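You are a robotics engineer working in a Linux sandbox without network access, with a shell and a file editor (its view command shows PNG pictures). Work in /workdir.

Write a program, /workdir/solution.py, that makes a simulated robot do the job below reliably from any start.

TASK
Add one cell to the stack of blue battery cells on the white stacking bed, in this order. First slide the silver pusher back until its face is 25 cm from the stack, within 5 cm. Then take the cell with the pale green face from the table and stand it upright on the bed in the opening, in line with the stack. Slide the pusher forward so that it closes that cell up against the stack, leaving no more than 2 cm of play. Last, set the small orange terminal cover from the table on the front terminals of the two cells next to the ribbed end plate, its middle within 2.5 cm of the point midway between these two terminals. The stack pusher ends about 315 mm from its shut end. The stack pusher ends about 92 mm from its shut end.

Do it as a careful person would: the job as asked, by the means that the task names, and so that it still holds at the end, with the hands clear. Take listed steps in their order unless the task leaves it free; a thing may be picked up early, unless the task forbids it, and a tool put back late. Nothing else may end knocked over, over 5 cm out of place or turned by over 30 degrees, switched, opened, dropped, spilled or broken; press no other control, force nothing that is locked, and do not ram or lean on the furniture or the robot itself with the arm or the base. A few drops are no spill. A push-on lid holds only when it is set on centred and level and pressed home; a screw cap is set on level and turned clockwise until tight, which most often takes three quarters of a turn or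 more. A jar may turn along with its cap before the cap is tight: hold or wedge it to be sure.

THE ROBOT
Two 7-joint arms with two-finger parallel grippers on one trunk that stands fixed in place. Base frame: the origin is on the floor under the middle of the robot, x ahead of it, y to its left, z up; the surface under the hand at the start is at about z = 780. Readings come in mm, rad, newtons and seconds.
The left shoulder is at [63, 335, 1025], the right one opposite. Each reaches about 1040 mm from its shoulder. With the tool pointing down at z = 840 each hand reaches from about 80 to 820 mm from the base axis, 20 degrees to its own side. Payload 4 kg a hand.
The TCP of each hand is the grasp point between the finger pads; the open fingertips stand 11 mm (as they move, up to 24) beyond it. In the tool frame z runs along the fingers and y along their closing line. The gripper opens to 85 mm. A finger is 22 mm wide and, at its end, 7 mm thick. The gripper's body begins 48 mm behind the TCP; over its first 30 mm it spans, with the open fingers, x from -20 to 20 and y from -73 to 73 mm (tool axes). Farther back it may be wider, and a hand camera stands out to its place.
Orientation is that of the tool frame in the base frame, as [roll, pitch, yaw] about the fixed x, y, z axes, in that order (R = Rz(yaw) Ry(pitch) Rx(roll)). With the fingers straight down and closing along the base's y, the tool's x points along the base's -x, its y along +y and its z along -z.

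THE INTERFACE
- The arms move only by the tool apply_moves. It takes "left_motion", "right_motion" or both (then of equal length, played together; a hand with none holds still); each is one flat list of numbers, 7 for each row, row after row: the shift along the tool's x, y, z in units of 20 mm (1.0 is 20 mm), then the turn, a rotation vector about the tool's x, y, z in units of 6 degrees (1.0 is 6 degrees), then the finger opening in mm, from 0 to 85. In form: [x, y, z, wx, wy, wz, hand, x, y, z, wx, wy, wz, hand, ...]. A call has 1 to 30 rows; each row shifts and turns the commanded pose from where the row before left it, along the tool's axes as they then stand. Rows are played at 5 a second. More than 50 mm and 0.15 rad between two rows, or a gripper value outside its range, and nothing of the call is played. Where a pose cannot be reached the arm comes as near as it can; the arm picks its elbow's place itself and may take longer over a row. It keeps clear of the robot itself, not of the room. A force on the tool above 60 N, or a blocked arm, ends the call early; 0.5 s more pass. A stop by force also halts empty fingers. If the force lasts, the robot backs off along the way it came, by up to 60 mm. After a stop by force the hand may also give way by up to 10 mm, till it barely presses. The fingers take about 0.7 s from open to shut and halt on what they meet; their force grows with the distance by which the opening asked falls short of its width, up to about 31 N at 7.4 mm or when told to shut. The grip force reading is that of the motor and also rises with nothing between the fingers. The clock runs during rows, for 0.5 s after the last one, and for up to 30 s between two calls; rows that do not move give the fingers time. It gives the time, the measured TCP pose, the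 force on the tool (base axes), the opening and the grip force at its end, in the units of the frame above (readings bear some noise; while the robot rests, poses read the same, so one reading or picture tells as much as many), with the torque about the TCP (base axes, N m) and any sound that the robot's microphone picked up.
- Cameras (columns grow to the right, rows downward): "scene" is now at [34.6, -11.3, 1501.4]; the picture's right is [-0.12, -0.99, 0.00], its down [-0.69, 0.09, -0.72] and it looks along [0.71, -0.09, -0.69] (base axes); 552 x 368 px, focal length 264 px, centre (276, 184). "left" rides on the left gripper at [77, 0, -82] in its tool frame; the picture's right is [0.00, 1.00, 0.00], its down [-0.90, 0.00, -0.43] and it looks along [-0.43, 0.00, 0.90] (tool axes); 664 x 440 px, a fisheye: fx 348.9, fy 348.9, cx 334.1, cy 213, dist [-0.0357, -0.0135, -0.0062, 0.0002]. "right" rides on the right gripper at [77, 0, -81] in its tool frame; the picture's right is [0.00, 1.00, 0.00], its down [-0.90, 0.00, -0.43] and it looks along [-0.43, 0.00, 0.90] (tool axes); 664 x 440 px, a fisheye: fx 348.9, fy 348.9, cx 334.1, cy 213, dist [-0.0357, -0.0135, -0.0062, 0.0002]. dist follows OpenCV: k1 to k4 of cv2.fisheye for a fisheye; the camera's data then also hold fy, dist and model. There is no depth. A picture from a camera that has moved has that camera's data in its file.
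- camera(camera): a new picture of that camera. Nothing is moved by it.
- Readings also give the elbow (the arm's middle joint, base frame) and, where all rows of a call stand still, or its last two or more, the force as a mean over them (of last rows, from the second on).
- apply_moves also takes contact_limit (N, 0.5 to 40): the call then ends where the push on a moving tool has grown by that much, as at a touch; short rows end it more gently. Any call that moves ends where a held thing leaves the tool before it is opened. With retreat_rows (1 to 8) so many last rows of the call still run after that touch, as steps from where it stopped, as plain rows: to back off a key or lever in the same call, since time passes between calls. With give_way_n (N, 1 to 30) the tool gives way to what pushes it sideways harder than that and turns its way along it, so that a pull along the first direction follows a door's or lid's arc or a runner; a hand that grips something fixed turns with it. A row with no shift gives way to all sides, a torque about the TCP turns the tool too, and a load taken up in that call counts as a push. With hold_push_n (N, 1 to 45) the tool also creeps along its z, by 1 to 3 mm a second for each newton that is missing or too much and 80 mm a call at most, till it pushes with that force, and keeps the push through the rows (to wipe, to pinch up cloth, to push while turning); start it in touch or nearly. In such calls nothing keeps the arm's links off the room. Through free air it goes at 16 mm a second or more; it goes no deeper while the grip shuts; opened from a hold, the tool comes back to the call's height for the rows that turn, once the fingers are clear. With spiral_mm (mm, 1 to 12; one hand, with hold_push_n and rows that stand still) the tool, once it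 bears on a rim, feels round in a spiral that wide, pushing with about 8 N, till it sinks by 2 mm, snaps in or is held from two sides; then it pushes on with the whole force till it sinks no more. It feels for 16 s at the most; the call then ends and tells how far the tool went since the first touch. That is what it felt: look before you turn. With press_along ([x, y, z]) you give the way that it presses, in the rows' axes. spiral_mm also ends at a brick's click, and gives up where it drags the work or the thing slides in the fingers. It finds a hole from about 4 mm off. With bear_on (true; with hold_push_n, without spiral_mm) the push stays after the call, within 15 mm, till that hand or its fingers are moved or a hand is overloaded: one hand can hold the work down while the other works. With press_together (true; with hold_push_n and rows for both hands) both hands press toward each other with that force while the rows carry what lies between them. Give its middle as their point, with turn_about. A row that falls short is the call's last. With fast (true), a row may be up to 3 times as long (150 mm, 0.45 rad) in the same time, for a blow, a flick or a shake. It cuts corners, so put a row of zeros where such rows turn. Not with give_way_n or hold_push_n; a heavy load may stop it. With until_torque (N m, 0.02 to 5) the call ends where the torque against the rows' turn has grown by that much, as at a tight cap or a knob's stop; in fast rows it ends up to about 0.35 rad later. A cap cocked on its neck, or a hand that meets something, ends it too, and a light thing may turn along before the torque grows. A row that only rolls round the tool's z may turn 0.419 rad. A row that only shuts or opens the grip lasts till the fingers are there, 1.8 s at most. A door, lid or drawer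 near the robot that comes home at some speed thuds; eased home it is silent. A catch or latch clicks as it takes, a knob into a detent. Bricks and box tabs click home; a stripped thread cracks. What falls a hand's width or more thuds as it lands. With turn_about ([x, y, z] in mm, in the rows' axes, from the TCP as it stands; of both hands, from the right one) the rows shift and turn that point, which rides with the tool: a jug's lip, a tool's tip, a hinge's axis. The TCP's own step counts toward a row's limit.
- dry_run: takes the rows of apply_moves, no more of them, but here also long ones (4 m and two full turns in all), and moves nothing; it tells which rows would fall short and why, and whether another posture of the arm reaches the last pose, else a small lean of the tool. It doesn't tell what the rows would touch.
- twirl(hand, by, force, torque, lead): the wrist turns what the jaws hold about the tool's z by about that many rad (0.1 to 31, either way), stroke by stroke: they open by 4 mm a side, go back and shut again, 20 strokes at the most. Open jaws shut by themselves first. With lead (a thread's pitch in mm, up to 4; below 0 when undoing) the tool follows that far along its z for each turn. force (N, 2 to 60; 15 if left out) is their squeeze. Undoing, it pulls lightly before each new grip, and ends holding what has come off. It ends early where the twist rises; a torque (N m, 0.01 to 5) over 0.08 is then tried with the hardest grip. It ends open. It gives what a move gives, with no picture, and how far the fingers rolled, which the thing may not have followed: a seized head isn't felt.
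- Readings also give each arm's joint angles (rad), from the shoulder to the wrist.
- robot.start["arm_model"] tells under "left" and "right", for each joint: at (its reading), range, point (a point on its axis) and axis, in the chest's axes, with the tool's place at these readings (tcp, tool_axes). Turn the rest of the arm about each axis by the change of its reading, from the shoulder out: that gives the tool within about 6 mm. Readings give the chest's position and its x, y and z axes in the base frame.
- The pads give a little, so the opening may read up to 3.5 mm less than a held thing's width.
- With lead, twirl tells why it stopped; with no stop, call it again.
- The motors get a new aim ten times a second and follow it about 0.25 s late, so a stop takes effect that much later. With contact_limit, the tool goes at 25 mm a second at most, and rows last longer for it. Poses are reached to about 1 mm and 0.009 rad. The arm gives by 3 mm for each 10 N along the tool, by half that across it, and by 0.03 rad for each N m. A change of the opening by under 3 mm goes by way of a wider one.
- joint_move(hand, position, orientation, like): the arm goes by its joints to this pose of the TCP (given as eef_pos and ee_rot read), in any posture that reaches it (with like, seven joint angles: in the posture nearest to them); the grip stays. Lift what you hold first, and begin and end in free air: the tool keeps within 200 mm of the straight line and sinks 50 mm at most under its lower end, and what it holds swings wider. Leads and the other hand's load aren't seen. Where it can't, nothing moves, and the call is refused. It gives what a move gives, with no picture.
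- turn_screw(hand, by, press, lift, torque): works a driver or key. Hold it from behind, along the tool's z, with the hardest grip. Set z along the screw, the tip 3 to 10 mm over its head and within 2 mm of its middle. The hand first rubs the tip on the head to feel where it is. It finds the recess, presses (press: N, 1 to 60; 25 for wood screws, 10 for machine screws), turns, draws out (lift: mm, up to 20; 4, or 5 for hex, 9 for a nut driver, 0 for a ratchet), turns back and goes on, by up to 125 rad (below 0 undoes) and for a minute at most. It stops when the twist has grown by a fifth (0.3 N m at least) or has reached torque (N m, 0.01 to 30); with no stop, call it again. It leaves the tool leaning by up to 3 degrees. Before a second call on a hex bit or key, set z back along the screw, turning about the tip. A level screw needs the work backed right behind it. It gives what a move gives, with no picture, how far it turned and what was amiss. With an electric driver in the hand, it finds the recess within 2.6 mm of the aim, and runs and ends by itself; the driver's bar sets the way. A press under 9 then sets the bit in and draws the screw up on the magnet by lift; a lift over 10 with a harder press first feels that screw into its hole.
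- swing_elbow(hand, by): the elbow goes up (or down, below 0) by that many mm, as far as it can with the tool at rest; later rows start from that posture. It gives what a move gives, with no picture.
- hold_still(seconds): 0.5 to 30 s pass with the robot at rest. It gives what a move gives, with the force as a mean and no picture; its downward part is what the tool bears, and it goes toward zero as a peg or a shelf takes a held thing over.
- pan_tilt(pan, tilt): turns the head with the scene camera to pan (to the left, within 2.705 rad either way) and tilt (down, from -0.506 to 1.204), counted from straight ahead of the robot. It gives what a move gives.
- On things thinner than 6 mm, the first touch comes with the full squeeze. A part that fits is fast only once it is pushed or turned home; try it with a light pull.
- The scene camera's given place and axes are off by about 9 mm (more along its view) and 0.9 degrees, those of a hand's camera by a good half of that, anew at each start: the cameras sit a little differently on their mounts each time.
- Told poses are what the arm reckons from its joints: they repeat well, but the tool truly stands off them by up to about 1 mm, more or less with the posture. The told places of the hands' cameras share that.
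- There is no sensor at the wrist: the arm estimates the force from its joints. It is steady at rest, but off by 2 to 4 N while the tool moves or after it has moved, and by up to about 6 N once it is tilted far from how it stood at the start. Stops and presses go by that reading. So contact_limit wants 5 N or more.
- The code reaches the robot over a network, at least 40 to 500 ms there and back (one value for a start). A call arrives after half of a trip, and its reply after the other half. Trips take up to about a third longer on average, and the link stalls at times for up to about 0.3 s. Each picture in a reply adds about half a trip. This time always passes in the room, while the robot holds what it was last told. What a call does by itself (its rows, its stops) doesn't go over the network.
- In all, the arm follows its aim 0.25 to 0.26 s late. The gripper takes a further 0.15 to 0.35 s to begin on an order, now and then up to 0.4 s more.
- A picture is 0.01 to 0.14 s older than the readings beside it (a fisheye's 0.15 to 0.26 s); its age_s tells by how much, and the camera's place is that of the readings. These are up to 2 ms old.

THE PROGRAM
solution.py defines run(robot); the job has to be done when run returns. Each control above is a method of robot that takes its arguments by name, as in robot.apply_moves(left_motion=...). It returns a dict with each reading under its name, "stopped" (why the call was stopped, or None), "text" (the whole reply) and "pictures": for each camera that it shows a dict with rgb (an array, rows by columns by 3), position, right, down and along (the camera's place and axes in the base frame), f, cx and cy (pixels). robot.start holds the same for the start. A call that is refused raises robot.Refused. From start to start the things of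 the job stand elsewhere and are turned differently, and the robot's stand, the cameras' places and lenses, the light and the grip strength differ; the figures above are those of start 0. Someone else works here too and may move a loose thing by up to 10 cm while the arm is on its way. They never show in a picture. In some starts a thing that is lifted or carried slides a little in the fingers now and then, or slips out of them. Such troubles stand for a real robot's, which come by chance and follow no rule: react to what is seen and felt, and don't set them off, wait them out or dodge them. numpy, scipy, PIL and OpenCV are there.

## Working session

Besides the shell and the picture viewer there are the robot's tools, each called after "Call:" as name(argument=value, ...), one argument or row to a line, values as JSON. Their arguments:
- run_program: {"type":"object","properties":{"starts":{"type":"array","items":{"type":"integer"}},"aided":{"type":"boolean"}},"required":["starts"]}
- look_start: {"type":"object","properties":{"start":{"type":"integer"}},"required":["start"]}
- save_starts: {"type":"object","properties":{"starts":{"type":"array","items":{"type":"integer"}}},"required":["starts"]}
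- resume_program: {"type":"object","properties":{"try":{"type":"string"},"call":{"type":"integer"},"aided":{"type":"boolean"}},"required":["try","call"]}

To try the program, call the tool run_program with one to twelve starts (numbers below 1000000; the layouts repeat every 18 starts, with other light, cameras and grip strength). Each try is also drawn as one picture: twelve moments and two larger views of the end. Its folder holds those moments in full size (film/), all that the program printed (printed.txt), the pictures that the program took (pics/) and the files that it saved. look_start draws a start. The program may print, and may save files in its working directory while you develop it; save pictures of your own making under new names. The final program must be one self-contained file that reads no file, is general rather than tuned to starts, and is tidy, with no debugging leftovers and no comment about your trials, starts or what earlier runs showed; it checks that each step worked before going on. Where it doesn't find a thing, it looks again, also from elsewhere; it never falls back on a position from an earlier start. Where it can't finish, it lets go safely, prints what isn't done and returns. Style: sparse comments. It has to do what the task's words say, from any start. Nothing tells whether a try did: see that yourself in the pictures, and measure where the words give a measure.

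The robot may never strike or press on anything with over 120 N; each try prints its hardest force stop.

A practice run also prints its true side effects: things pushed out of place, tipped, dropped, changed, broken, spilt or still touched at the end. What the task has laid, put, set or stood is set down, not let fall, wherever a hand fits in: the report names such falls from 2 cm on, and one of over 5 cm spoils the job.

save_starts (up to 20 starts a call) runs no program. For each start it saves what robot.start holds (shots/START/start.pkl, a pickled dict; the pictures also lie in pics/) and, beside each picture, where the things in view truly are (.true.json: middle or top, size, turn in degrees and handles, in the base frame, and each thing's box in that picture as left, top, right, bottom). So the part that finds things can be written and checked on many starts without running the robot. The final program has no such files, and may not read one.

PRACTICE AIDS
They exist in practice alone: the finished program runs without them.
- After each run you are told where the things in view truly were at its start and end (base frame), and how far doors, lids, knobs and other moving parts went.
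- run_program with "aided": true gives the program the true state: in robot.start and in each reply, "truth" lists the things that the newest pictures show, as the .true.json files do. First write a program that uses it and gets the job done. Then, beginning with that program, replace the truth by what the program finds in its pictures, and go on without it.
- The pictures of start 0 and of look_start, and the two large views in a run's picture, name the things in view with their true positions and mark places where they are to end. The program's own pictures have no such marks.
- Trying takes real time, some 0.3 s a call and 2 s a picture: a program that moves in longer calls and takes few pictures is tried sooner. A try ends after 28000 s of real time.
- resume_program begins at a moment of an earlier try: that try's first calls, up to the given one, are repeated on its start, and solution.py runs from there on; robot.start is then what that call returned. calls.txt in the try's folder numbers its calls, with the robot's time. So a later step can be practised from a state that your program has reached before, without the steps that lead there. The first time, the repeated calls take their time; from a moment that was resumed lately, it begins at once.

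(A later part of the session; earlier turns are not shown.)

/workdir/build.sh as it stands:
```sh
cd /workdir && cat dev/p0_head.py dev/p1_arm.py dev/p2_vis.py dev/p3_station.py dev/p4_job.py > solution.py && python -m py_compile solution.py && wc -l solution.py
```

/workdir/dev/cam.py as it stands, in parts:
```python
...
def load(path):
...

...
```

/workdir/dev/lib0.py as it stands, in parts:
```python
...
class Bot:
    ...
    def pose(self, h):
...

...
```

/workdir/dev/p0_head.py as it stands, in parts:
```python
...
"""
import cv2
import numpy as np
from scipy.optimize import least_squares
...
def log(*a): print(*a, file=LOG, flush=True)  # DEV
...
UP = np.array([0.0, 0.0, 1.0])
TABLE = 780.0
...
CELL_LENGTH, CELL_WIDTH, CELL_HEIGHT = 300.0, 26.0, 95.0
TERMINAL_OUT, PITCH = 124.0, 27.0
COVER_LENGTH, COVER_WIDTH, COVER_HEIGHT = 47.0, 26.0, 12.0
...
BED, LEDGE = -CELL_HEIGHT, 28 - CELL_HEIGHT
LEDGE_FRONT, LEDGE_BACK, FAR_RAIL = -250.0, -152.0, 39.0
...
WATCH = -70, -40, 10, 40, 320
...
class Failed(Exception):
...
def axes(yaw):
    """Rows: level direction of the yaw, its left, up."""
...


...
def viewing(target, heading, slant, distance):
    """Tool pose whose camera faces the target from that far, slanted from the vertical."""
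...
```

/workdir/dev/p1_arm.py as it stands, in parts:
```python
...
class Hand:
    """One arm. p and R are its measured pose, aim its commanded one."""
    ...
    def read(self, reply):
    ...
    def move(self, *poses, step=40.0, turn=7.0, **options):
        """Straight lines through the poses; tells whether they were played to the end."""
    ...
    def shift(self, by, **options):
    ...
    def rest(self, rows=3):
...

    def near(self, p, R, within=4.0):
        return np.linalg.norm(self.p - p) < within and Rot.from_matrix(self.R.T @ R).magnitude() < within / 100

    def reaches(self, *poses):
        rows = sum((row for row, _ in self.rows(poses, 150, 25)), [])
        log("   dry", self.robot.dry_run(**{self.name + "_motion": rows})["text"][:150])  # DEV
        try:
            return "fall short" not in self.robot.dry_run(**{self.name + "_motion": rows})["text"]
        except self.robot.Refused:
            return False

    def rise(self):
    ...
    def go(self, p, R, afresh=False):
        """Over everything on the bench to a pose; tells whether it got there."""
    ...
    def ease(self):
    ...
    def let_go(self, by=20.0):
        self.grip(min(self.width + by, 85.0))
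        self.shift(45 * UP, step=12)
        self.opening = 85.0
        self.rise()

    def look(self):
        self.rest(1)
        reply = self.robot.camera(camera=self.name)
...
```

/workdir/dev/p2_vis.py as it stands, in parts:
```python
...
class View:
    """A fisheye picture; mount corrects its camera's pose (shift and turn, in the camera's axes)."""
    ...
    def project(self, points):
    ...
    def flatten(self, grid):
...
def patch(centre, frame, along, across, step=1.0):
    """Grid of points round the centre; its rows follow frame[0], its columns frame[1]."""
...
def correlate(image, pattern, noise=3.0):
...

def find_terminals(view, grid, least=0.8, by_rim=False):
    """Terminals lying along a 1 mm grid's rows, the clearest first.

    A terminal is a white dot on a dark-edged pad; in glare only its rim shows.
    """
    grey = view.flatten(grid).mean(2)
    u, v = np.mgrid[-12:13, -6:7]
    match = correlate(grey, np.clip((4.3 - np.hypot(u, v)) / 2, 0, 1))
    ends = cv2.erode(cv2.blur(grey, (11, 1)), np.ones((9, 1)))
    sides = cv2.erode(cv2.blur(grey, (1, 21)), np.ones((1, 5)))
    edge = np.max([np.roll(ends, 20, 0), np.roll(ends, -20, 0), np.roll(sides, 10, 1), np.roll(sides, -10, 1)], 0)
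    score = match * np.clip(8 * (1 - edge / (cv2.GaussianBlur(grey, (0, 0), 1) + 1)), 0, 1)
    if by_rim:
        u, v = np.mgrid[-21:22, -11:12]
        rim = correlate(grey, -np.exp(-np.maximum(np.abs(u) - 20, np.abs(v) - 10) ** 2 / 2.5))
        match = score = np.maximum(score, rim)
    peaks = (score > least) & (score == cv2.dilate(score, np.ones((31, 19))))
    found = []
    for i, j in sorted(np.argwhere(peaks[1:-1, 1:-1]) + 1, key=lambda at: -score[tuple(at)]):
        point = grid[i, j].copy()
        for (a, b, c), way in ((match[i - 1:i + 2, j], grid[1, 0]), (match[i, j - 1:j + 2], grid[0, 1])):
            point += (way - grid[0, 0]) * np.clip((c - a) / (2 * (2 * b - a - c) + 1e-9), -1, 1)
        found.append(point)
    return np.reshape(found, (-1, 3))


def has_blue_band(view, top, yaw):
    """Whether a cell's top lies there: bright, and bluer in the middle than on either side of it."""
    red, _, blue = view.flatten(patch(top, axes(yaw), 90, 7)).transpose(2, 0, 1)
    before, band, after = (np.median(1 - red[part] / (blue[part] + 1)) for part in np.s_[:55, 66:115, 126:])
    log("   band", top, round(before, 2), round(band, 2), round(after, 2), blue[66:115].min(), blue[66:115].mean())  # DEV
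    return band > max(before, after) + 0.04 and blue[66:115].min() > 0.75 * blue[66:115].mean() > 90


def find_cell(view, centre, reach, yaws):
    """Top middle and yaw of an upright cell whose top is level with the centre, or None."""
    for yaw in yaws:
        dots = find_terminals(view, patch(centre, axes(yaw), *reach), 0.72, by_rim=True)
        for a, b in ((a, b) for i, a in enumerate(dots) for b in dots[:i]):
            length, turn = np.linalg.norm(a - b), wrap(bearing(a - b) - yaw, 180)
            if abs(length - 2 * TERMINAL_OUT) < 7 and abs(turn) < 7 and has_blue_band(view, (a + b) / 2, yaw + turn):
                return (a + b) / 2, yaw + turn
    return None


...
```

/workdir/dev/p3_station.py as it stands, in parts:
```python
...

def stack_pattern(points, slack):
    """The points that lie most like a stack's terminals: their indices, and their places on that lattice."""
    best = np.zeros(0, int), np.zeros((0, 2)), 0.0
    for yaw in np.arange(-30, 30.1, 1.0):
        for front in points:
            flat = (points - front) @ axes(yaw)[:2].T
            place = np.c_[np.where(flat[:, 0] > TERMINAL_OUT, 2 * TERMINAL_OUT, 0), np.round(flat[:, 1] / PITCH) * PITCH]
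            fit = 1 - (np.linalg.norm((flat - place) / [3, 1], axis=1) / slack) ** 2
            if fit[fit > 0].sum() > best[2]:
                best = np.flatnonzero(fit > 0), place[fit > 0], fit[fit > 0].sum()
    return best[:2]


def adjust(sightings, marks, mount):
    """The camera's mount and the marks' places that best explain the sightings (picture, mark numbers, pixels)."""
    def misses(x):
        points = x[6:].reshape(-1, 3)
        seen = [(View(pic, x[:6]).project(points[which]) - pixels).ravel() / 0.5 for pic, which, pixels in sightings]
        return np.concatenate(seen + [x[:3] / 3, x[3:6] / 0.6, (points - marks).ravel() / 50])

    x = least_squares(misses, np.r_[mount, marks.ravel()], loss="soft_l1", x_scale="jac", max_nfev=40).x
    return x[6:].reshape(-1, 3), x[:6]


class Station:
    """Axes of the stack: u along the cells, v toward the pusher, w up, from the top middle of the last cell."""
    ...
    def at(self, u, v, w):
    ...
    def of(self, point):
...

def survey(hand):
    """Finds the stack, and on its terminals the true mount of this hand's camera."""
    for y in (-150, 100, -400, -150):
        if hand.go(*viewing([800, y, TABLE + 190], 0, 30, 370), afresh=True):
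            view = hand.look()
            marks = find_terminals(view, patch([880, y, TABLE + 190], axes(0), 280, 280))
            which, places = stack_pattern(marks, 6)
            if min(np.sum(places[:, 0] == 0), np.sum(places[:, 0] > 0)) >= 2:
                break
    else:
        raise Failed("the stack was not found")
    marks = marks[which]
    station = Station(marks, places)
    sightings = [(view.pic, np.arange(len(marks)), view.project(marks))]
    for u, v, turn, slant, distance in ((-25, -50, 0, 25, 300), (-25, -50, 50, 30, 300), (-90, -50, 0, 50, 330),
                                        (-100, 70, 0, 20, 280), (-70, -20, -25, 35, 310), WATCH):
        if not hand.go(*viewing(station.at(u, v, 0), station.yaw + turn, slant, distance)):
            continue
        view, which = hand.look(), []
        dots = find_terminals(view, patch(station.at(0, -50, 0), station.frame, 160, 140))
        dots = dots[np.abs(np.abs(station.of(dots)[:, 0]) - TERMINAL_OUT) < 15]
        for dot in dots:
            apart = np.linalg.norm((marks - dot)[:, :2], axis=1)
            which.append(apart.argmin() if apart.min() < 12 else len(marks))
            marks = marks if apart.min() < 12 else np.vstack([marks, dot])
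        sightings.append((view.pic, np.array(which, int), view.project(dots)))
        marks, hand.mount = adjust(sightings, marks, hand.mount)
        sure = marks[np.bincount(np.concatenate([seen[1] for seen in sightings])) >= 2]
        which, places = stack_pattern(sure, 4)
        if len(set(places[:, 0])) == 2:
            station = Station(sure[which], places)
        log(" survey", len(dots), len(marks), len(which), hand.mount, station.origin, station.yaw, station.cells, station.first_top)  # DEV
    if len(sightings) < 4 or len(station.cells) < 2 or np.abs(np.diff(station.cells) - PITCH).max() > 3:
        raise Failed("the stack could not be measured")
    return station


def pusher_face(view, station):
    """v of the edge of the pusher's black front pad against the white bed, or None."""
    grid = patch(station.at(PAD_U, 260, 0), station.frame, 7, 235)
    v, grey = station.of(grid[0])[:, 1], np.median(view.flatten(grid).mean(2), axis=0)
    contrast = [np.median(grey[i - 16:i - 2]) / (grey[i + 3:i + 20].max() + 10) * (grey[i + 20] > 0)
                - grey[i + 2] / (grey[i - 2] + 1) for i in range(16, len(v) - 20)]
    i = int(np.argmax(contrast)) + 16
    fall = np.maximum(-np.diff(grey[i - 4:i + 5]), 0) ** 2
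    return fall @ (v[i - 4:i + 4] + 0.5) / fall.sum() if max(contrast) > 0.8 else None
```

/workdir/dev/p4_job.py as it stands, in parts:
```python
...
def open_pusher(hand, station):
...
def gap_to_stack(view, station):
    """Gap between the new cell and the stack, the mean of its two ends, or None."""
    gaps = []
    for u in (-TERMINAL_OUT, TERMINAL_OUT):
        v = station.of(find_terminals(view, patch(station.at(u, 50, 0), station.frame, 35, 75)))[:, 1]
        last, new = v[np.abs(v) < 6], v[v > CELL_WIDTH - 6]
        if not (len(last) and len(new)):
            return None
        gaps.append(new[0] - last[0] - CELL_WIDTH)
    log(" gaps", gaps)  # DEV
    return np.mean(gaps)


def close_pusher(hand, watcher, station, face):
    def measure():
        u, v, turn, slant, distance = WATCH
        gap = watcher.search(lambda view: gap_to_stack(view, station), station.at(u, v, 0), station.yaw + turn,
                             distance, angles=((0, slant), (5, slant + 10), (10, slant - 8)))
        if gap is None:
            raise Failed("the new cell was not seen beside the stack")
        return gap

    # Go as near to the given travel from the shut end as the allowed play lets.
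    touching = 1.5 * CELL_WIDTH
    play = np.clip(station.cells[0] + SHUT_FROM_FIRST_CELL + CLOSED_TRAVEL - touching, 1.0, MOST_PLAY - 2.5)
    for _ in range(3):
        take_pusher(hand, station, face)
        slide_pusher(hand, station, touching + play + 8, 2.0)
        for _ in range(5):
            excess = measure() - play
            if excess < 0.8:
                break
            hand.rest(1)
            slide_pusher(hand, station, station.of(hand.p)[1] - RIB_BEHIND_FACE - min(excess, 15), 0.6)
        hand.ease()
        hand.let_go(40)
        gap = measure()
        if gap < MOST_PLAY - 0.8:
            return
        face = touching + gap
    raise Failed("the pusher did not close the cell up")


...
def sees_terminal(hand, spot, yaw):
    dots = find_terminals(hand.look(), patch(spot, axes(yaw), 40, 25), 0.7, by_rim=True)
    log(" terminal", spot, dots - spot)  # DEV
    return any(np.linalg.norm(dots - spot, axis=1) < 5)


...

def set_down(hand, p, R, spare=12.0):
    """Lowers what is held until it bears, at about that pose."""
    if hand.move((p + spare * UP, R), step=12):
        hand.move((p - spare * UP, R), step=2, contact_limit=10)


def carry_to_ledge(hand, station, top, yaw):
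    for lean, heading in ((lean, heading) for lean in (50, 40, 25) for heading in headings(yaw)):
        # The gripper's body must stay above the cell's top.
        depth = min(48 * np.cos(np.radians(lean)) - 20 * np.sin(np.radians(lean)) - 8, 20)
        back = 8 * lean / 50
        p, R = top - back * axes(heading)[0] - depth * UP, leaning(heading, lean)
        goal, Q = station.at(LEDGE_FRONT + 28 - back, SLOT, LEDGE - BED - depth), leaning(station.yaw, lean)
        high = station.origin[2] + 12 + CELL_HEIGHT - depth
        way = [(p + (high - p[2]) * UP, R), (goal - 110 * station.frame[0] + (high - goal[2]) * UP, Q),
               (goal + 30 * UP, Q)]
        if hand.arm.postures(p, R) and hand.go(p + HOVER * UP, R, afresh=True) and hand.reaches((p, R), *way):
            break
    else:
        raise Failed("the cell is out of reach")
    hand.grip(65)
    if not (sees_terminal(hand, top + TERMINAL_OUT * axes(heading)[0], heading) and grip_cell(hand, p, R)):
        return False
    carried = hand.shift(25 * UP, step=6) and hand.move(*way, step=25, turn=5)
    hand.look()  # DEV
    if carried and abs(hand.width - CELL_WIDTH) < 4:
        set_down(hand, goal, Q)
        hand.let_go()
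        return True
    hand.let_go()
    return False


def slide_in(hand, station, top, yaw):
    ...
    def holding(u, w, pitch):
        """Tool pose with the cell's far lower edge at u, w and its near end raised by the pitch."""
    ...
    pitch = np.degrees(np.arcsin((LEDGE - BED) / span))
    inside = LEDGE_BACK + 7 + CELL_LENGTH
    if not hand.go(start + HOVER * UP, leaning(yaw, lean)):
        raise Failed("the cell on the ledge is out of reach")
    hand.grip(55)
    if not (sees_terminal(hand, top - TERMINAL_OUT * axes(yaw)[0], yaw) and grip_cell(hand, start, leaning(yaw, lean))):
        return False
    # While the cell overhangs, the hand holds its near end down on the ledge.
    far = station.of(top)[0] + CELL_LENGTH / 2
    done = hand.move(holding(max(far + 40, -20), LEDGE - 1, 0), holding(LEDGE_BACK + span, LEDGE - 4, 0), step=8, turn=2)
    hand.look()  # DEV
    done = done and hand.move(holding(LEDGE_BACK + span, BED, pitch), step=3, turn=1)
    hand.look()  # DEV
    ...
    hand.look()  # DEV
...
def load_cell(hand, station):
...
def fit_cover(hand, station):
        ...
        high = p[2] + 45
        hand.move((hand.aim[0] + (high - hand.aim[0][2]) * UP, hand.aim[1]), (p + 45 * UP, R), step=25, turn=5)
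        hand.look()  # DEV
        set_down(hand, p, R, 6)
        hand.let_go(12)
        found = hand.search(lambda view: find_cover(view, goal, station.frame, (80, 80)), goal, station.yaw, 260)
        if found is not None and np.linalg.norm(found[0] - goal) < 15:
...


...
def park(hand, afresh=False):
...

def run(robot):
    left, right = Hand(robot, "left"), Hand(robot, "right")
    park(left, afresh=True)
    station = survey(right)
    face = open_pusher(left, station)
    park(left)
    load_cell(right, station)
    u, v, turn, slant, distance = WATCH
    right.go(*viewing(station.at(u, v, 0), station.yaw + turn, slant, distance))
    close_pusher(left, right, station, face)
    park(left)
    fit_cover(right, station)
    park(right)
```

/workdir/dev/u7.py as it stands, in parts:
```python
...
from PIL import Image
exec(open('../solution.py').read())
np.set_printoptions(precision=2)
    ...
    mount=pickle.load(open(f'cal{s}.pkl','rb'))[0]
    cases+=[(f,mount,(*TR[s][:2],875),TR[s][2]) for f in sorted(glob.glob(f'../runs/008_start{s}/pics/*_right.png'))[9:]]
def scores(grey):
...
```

View /workdir/pics/a.png

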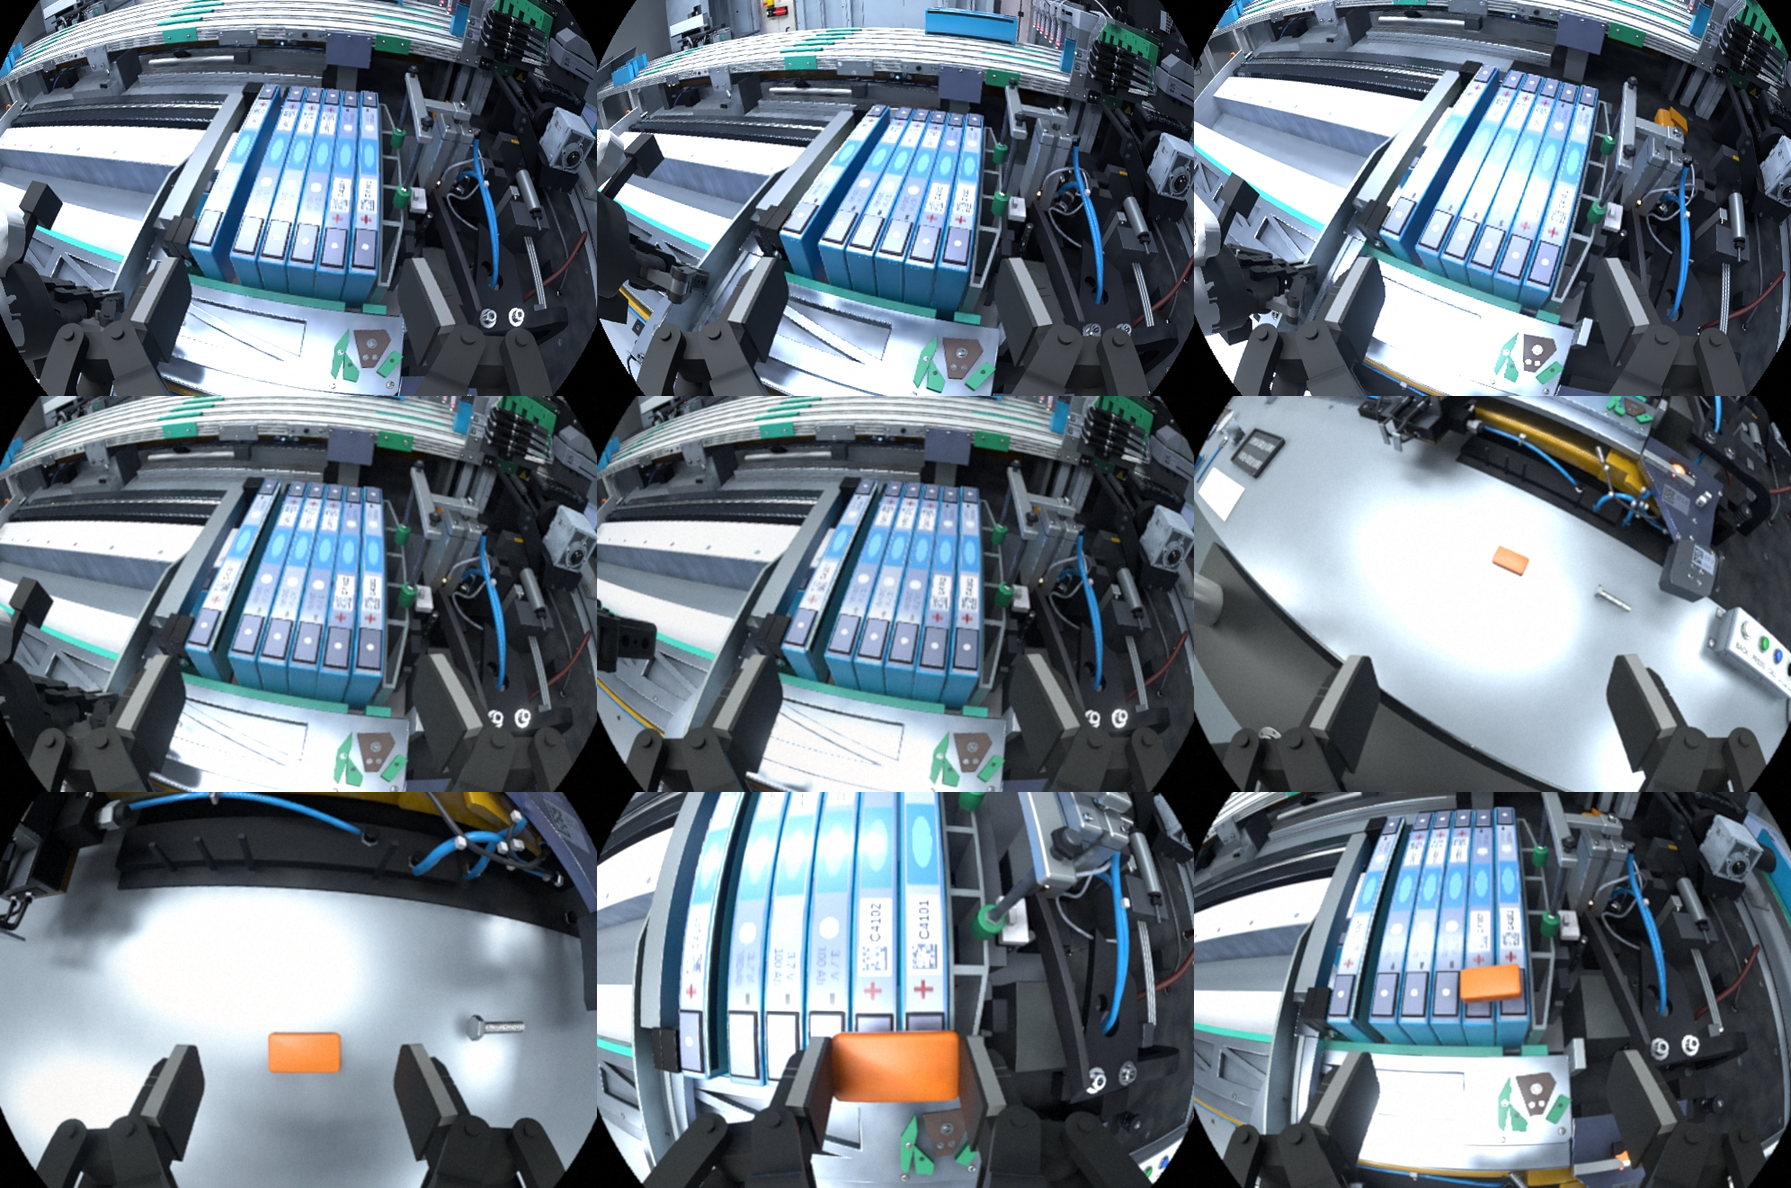

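```bash
cd /workdir && python - <<'EOF'
s=open('dev/p2_vis.py').read()
a=s.index('def find_terminals'); b=s.index('def has_blue_band')
s=s[:a]+'''def find_terminals(view, grid, least=0.72):
    """Terminals lying along a 1 mm grid's rows, the clearest first.

    A terminal is a white dot on a dark-rimmed pad. In glare only the rim shows; it counts for less.
    """
    grey = view.flatten(grid).mean(2)
    u, v = np.mgrid[-12:13, -6:7]
    dot = correlate(grey, np.clip((4.3 - np.hypot(u, v)) / 2, 0, 1))
    ends = cv2.erode(cv2.blur(grey, (11, 1)), np.ones((9, 1)))
    sides = cv2.erode(cv2.blur(grey, (1, 21)), np.ones((1, 5)))
    edge = np.max([np.roll(ends, 20, 0), np.roll(ends, -20, 0), np.roll(sides, 10, 1), np.roll(sides, -10, 1)], 0)
    dot *= np.clip(8 * (1 - edge / (cv2.GaussianBlur(grey, (0, 0), 1) + 1)), 0, 1)
    u, v = np.mgrid[-21:22, -11:12]
    rim = correlate(grey, -np.exp(-np.maximum(np.abs(u) - 20, np.abs(v) - 10) ** 2 / 2.5))
    score = np.maximum(dot, least + 0.1 * (rim - least))
    peaks = (score > least) & (score == cv2.dilate(score, np.ones((31, 19))))
    found = []
    for i, j in sorted(np.argwhere(peaks[1:-1, 1:-1]) + 1, key=lambda at: -score[tuple(at)]):
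        point, match = grid[i, j].copy(), dot if dot[i, j] == score[i, j] else rim
        for (a, b, c), way in ((match[i - 1:i + 2, j], grid[1, 0]), (match[i, j - 1:j + 2], grid[0, 1])):
            point += (way - grid[0, 0]) * np.clip((c - a) / (2 * (2 * b - a - c) + 1e-9), -1, 1)
        found.append(point)
    return np.reshape(found, (-1, 3))


'''+s[b:]
s=s.replace("*reach), 0.72, by_rim=True)","*reach))")
open('dev/p2_vis.py','w').write(s)

s=open('dev/p3_station.py').read()
a=s.index('def stack_pattern'); b=s.index('def adjust')
s=s[:a]+'''def stack_pattern(points, scales=(1.0,)):
    """The points that lie most like the terminals of a stack of cells, and their places on that lattice."""
    best, found = 0.0, (np.zeros((0, 3)), np.zeros((0, 2)))
    for yaw, scale, front in itertools.product(range(-30, 31), scales, points):
        flat = (points - front) @ axes(yaw)[:2].T * scale
        place = np.c_[2 * TERMINAL_OUT * (flat[:, 0] > TERMINAL_OUT), PITCH * np.round(flat[:, 1] / PITCH)]
        fit = 1 - (np.linalg.norm(flat - place, axis=1) / 5) ** 2
        paired = (fit > 0) & (((place[:, 1:] == place[:, 1]) @ (fit > 0).astype(int)) == 2)
        if fit[paired].sum() > best:
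            best, found = fit[paired].sum(), (points[paired], place[paired])
    return found


'''+s[b:]
a=s.index('def survey'); b=s.index('def pusher_face')
s=s[:a]+'''def survey(hand):
    """Finds the stack, and on its terminals the true mount of this hand's camera."""
    scales = np.arange(0.94, 1.07, 0.015)
    for y, slant in ((-150, 30), (100, 30), (-400, 30), (-150, 15)):
        if hand.go(*viewing([800, y, TABLE + 190], 0, slant, 370), afresh=True):
            grid = patch([880, y, TABLE + 190], axes(0), 280, 280)
            marks, places = stack_pattern(find_terminals(hand.look(), grid), scales)
            if len(marks) >= 6:
                break
    else:
        raise Failed("the stack was not found")
    station, sightings = Station(marks, places), []
    log(" coarse", len(marks), station.origin, station.yaw, station.cells)  # DEV
    for u, v, turn, slant, distance in ((-60, -40, 0, 30, 350), (-90, -50, 0, 50, 330), (-25, -50, 0, 25, 300),
                                        (-100, 70, 0, 20, 280), (-70, -20, -25, 35, 310), (-25, -50, 50, 30, 300), WATCH):
        if not hand.go(*viewing(station.at(u, v, 0), station.yaw + turn, slant, distance)):
            continue
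        view, which = hand.look(), []
        dots = find_terminals(view, patch(station.at(0, -50, 0), station.frame, 170, 150), 0.78)
        dots = dots[np.abs(np.abs(station.of(dots)[:, 0]) - TERMINAL_OUT) < 15]
        for dot in dots:
            apart = np.linalg.norm((marks - dot)[:, :2], axis=1)
            which.append(apart.argmin() if apart.min() < 12 else len(marks))
            marks = marks if apart.min() < 12 else np.vstack([marks, dot])
        sightings.append((view.pic, np.array(which, int), view.project(dots)))
        marks, hand.mount = adjust(sightings, marks, hand.mount)
        terminals, places = stack_pattern(marks, scales)
        if len(terminals) >= 6:
            station = Station(terminals, places)
        log(" survey", len(dots), len(marks), len(terminals), hand.mount, station.origin, round(station.yaw, 2), station.cells, round(station.first_top, 1))  # DEV
    if len(sightings) < 4 or np.abs(np.diff(station.cells) - PITCH).max() > 3:
        raise Failed("the stack could not be measured")
    return station


'''+s[b:]
open('dev/p3_station.py','w').write(s)
s=open('dev/p0_head.py').read()
s=s.replace('"""\nimport cv2','"""\nimport itertools\n\nimport cv2')
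open('dev/p0_head.py','w').write(s)

s=open('dev/p1_arm.py').read()
s=s.replace("def near(self, p, R, within=4.0):\n        return np.linalg.norm(self.p - p) < within and Rot.from_matrix(self.R.T @ R).magnitude() < within / 100",
"def near(self, p, R):\n        return np.linalg.norm(self.p - p) < 7 and Rot.from_matrix(self.R.T @ R).magnitude() < 0.05")
s=s.replace('''        self.opening = 85.0
        self.rise()
''','''        self.opening = 85.0
        self.rise()
        self.rest(2)
        self.aim = self.p, self.R
''')
s=s.replace('''        log("   dry", self.robot.dry_run(**{self.name + "_motion": rows})["text"][:150])  # DEV
''','')
s=s.replace('''            return "fall short" not in self.robot.dry_run(**{self.name + "_motion": rows})["text"]
''','''            text = self.robot.dry_run(**{self.name + "_motion": rows})["text"]
            log("   dry", text[:150])  # DEV
            return "fall short" not in text
''')
open('dev/p1_arm.py','w').write(s)

s=open('dev/p4_job.py').read()
s=s.replace("40, 25), 0.7, by_rim=True)","40, 25))")
s=s.replace('''    """Gap between the new cell and the stack, the mean of its two ends, or None."""''','''    """Gap between the new cell and the stack, by their terminals, or None."""''')
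s=s.replace('''        if not (len(last) and len(new)):
            return None
        gaps.append(new[0] - last[0] - CELL_WIDTH)
    log(" gaps", gaps)  # DEV
    return np.mean(gaps)
''','''        if len(last) and len(new):
            gaps.append(new[0] - last[0] - CELL_WIDTH)
    log(" gaps", gaps)  # DEV
    return np.mean(gaps) if len(gaps) == 2 and np.ptp(gaps) < 5 else None
''')
s=s.replace('''def set_down(hand, p, R, spare=12.0):
    """Lowers what is held until it bears, at about that pose."""
    if hand.move((p + spare * UP, R), step=12):
        hand.move((p - spare * UP, R), step=2, contact_limit=10)
''','''def set_down(hand, p, R, spare=12.0):
    """Lowers what is held until it bears, at about that pose."""
    hand.move((p - spare * UP, R), step=2.5, contact_limit=10)
''')
s=s.replace('''    if carried and abs(hand.width - CELL_WIDTH) < 4:
        set_down(hand, goal, Q)
        hand.let_go()
        return True
    hand.let_go()
    return False
''','''    held = abs(hand.width - CELL_WIDTH) < 4
    if held and carried:
        set_down(hand, goal, Q)
    elif held:
        hand.move((hand.aim[0] + (high - hand.aim[0][2]) * UP, hand.aim[1]), way[0], (p + 30 * UP, R), step=15, turn=4)
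        set_down(hand, p, R)
    hand.let_go()
    return held and carried
''')
s=s.replace('''    done = hand.move(holding(max(far + 40, -20), LEDGE - 1, 0), holding(LEDGE_BACK + span, LEDGE - 4, 0), step=8, turn=2)
''','''    level = [holding(LEDGE_BACK + CELL_LENGTH / 2 + over, LEDGE - press, 0)
             for over, press in ((-20, 1), (10, 4), (35, 10), (span - CELL_LENGTH / 2, 17))]
    done = hand.move(*level, step=6, turn=2)
''').replace("    far = station.of(top)[0] + CELL_LENGTH / 2\n","")
s=s.replace('''        hand.move((hand.aim[0] + (high - hand.aim[0][2]) * UP, hand.aim[1]), (p + 45 * UP, R), step=25, turn=5)
        hand.look()  # DEV
        set_down(hand, p, R, 6)
        hand.let_go(12)
''','''        hand.move((hand.aim[0] + (high - hand.aim[0][2]) * UP, hand.aim[1]), (p + 45 * UP, R), (p + 20 * UP, R), step=25, turn=5)
        hand.look()  # DEV
        if hand.width < COVER_WIDTH / 2:
            hand.let_go()
            continue
        set_down(hand, p, R, 7)
        hand.let_go(12)
''')
a=s.index('def run(robot)')
s=s[:a]+'''def run(robot):
    left, right = Hand(robot, "left"), Hand(robot, "right")
    to_do = ["slide the pusher back", "stand the cell on the bed", "close the cell up", "set the cover on"]
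    try:
        park(left, afresh=True)
        station = survey(right)
        face = open_pusher(left, station)
        to_do.pop(0)
        park(left)
        load_cell(right, station)
        to_do.pop(0)
        u, v, turn, slant, distance = WATCH
        right.go(*viewing(station.at(u, v, 0), station.yaw + turn, slant, distance))
        close_pusher(left, right, station, face)
        to_do.pop(0)
        park(left)
        fit_cover(right, station)
        print("Done.")
    except (Failed, robot.Refused) as why:
        print(f"Stopped: {why}. Not done: {', '.join(to_do)}.")
    for hand in (left, right):
        if hand.opening == 0:
            hand.ease()
            hand.shift((TABLE + 20 - hand.p[2]) * UP, step=5, contact_limit=10)
            hand.let_go()
        park(hand)
'''
open('dev/p4_job.py','w').write(s)
EOF
sh build.sh; cd dev; cat > u9.py <<'EOF'
import glob, pickle, time
from cam import load
exec(open('../solution.py').read())
for f in [sorted(glob.glob(d+'/pics/*_right.png'))[1] for d in sorted(glob.glob('../runs/008*')+glob.glob('../runs/01[01]*'))]:
    t=time.time()
    d=find_terminals(View(load(f),np.zeros(6)),patch([880,-150,970],axes(0),280,280))
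    m,p=stack_pattern(d,np.arange(0.94,1.07,0.015)); st=Station(m,p)
    print(f,len(d),len(m),st.origin,round(st.yaw,2),st.cells,round(time.time()-t,1))
class S: pass
st=Station(*pickle.load(open('cal16.pkl','rb'))[1:])
for f in sorted(glob.glob('../runs/011_start16/pics/*_right.png'))[-6:]:
    print(gap_to_stack(View(load(f),pickle.load(open('cal16.pkl','rb'))[0]),st))
EOF
python u9.py; cat log.txt
```

```text
776 solution.py
../runs/008_start1/pics/006_right.png 20 10 [901.8 -69.7 970. ] 0.39 [-110.5  -81.9  -54.8  -27.4    0. ] 0.4
../runs/008_start16/pics/006_right.png 20 10 [942.8 -75.4 970. ] 0.08 [-107.5  -79.7  -53.1  -26.7    0. ] 0.5
../runs/008_start5/pics/006_right.png 18 10 [ 906.7 -171.9  970. ] 0.19 [-110.4  -81.   -54.2  -27.1    0. ] 0.4
../runs/008_start8/pics/006_right.png 16 10 [ 902.  -129.9  970. ] -0.34 [-110.   -81.1  -54.3  -27.3    0. ] 0.4
../runs/010_start0/pics/012_right.png 18 10 [ 896.7 -121.3  970. ] 0.55 [-112.2  -82.8  -55.3  -27.9    0. ] 0.4
../runs/011_start0/pics/012_right.png 17 10 [ 896.3 -121.1  970. ] 0.53 [-112.1  -82.6  -55.5  -27.7    0. ] 0.4
../runs/011_start16/pics/012_right.png 15 10 [942.1 -75.4 970. ] 0.04 [-107.2  -79.6  -53.1  -26.8    0. ] 0.4
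27.13291410356759
27.044652089476575
26.574226699769486
17.026553954929113
17.38199800252915
17.14422383531928
 gaps [np.float64(27.008472681045532), np.float64(27.257355526089647)]
 gaps [np.float64(27.08006450533867), np.float64(27.00923967361448)]
 gaps [np.float64(26.787647008895874), np.float64(26.3608063906431)]
 gaps [np.float64(16.96468212455511), np.float64(17.088425785303116)]
 gaps [np.float64(17.63772666454316), np.float64(17.126269340515144)]
 gaps [np.float64(17.215568229556084), np.float64(17.072879441082478)]
```

```bash
cd /workdir && sed -i 's/MOST_PLAY - 2.5/MOST_PLAY - 3/' dev/p4_job.py && sh build.sh
```

```text
776 solution.py
```

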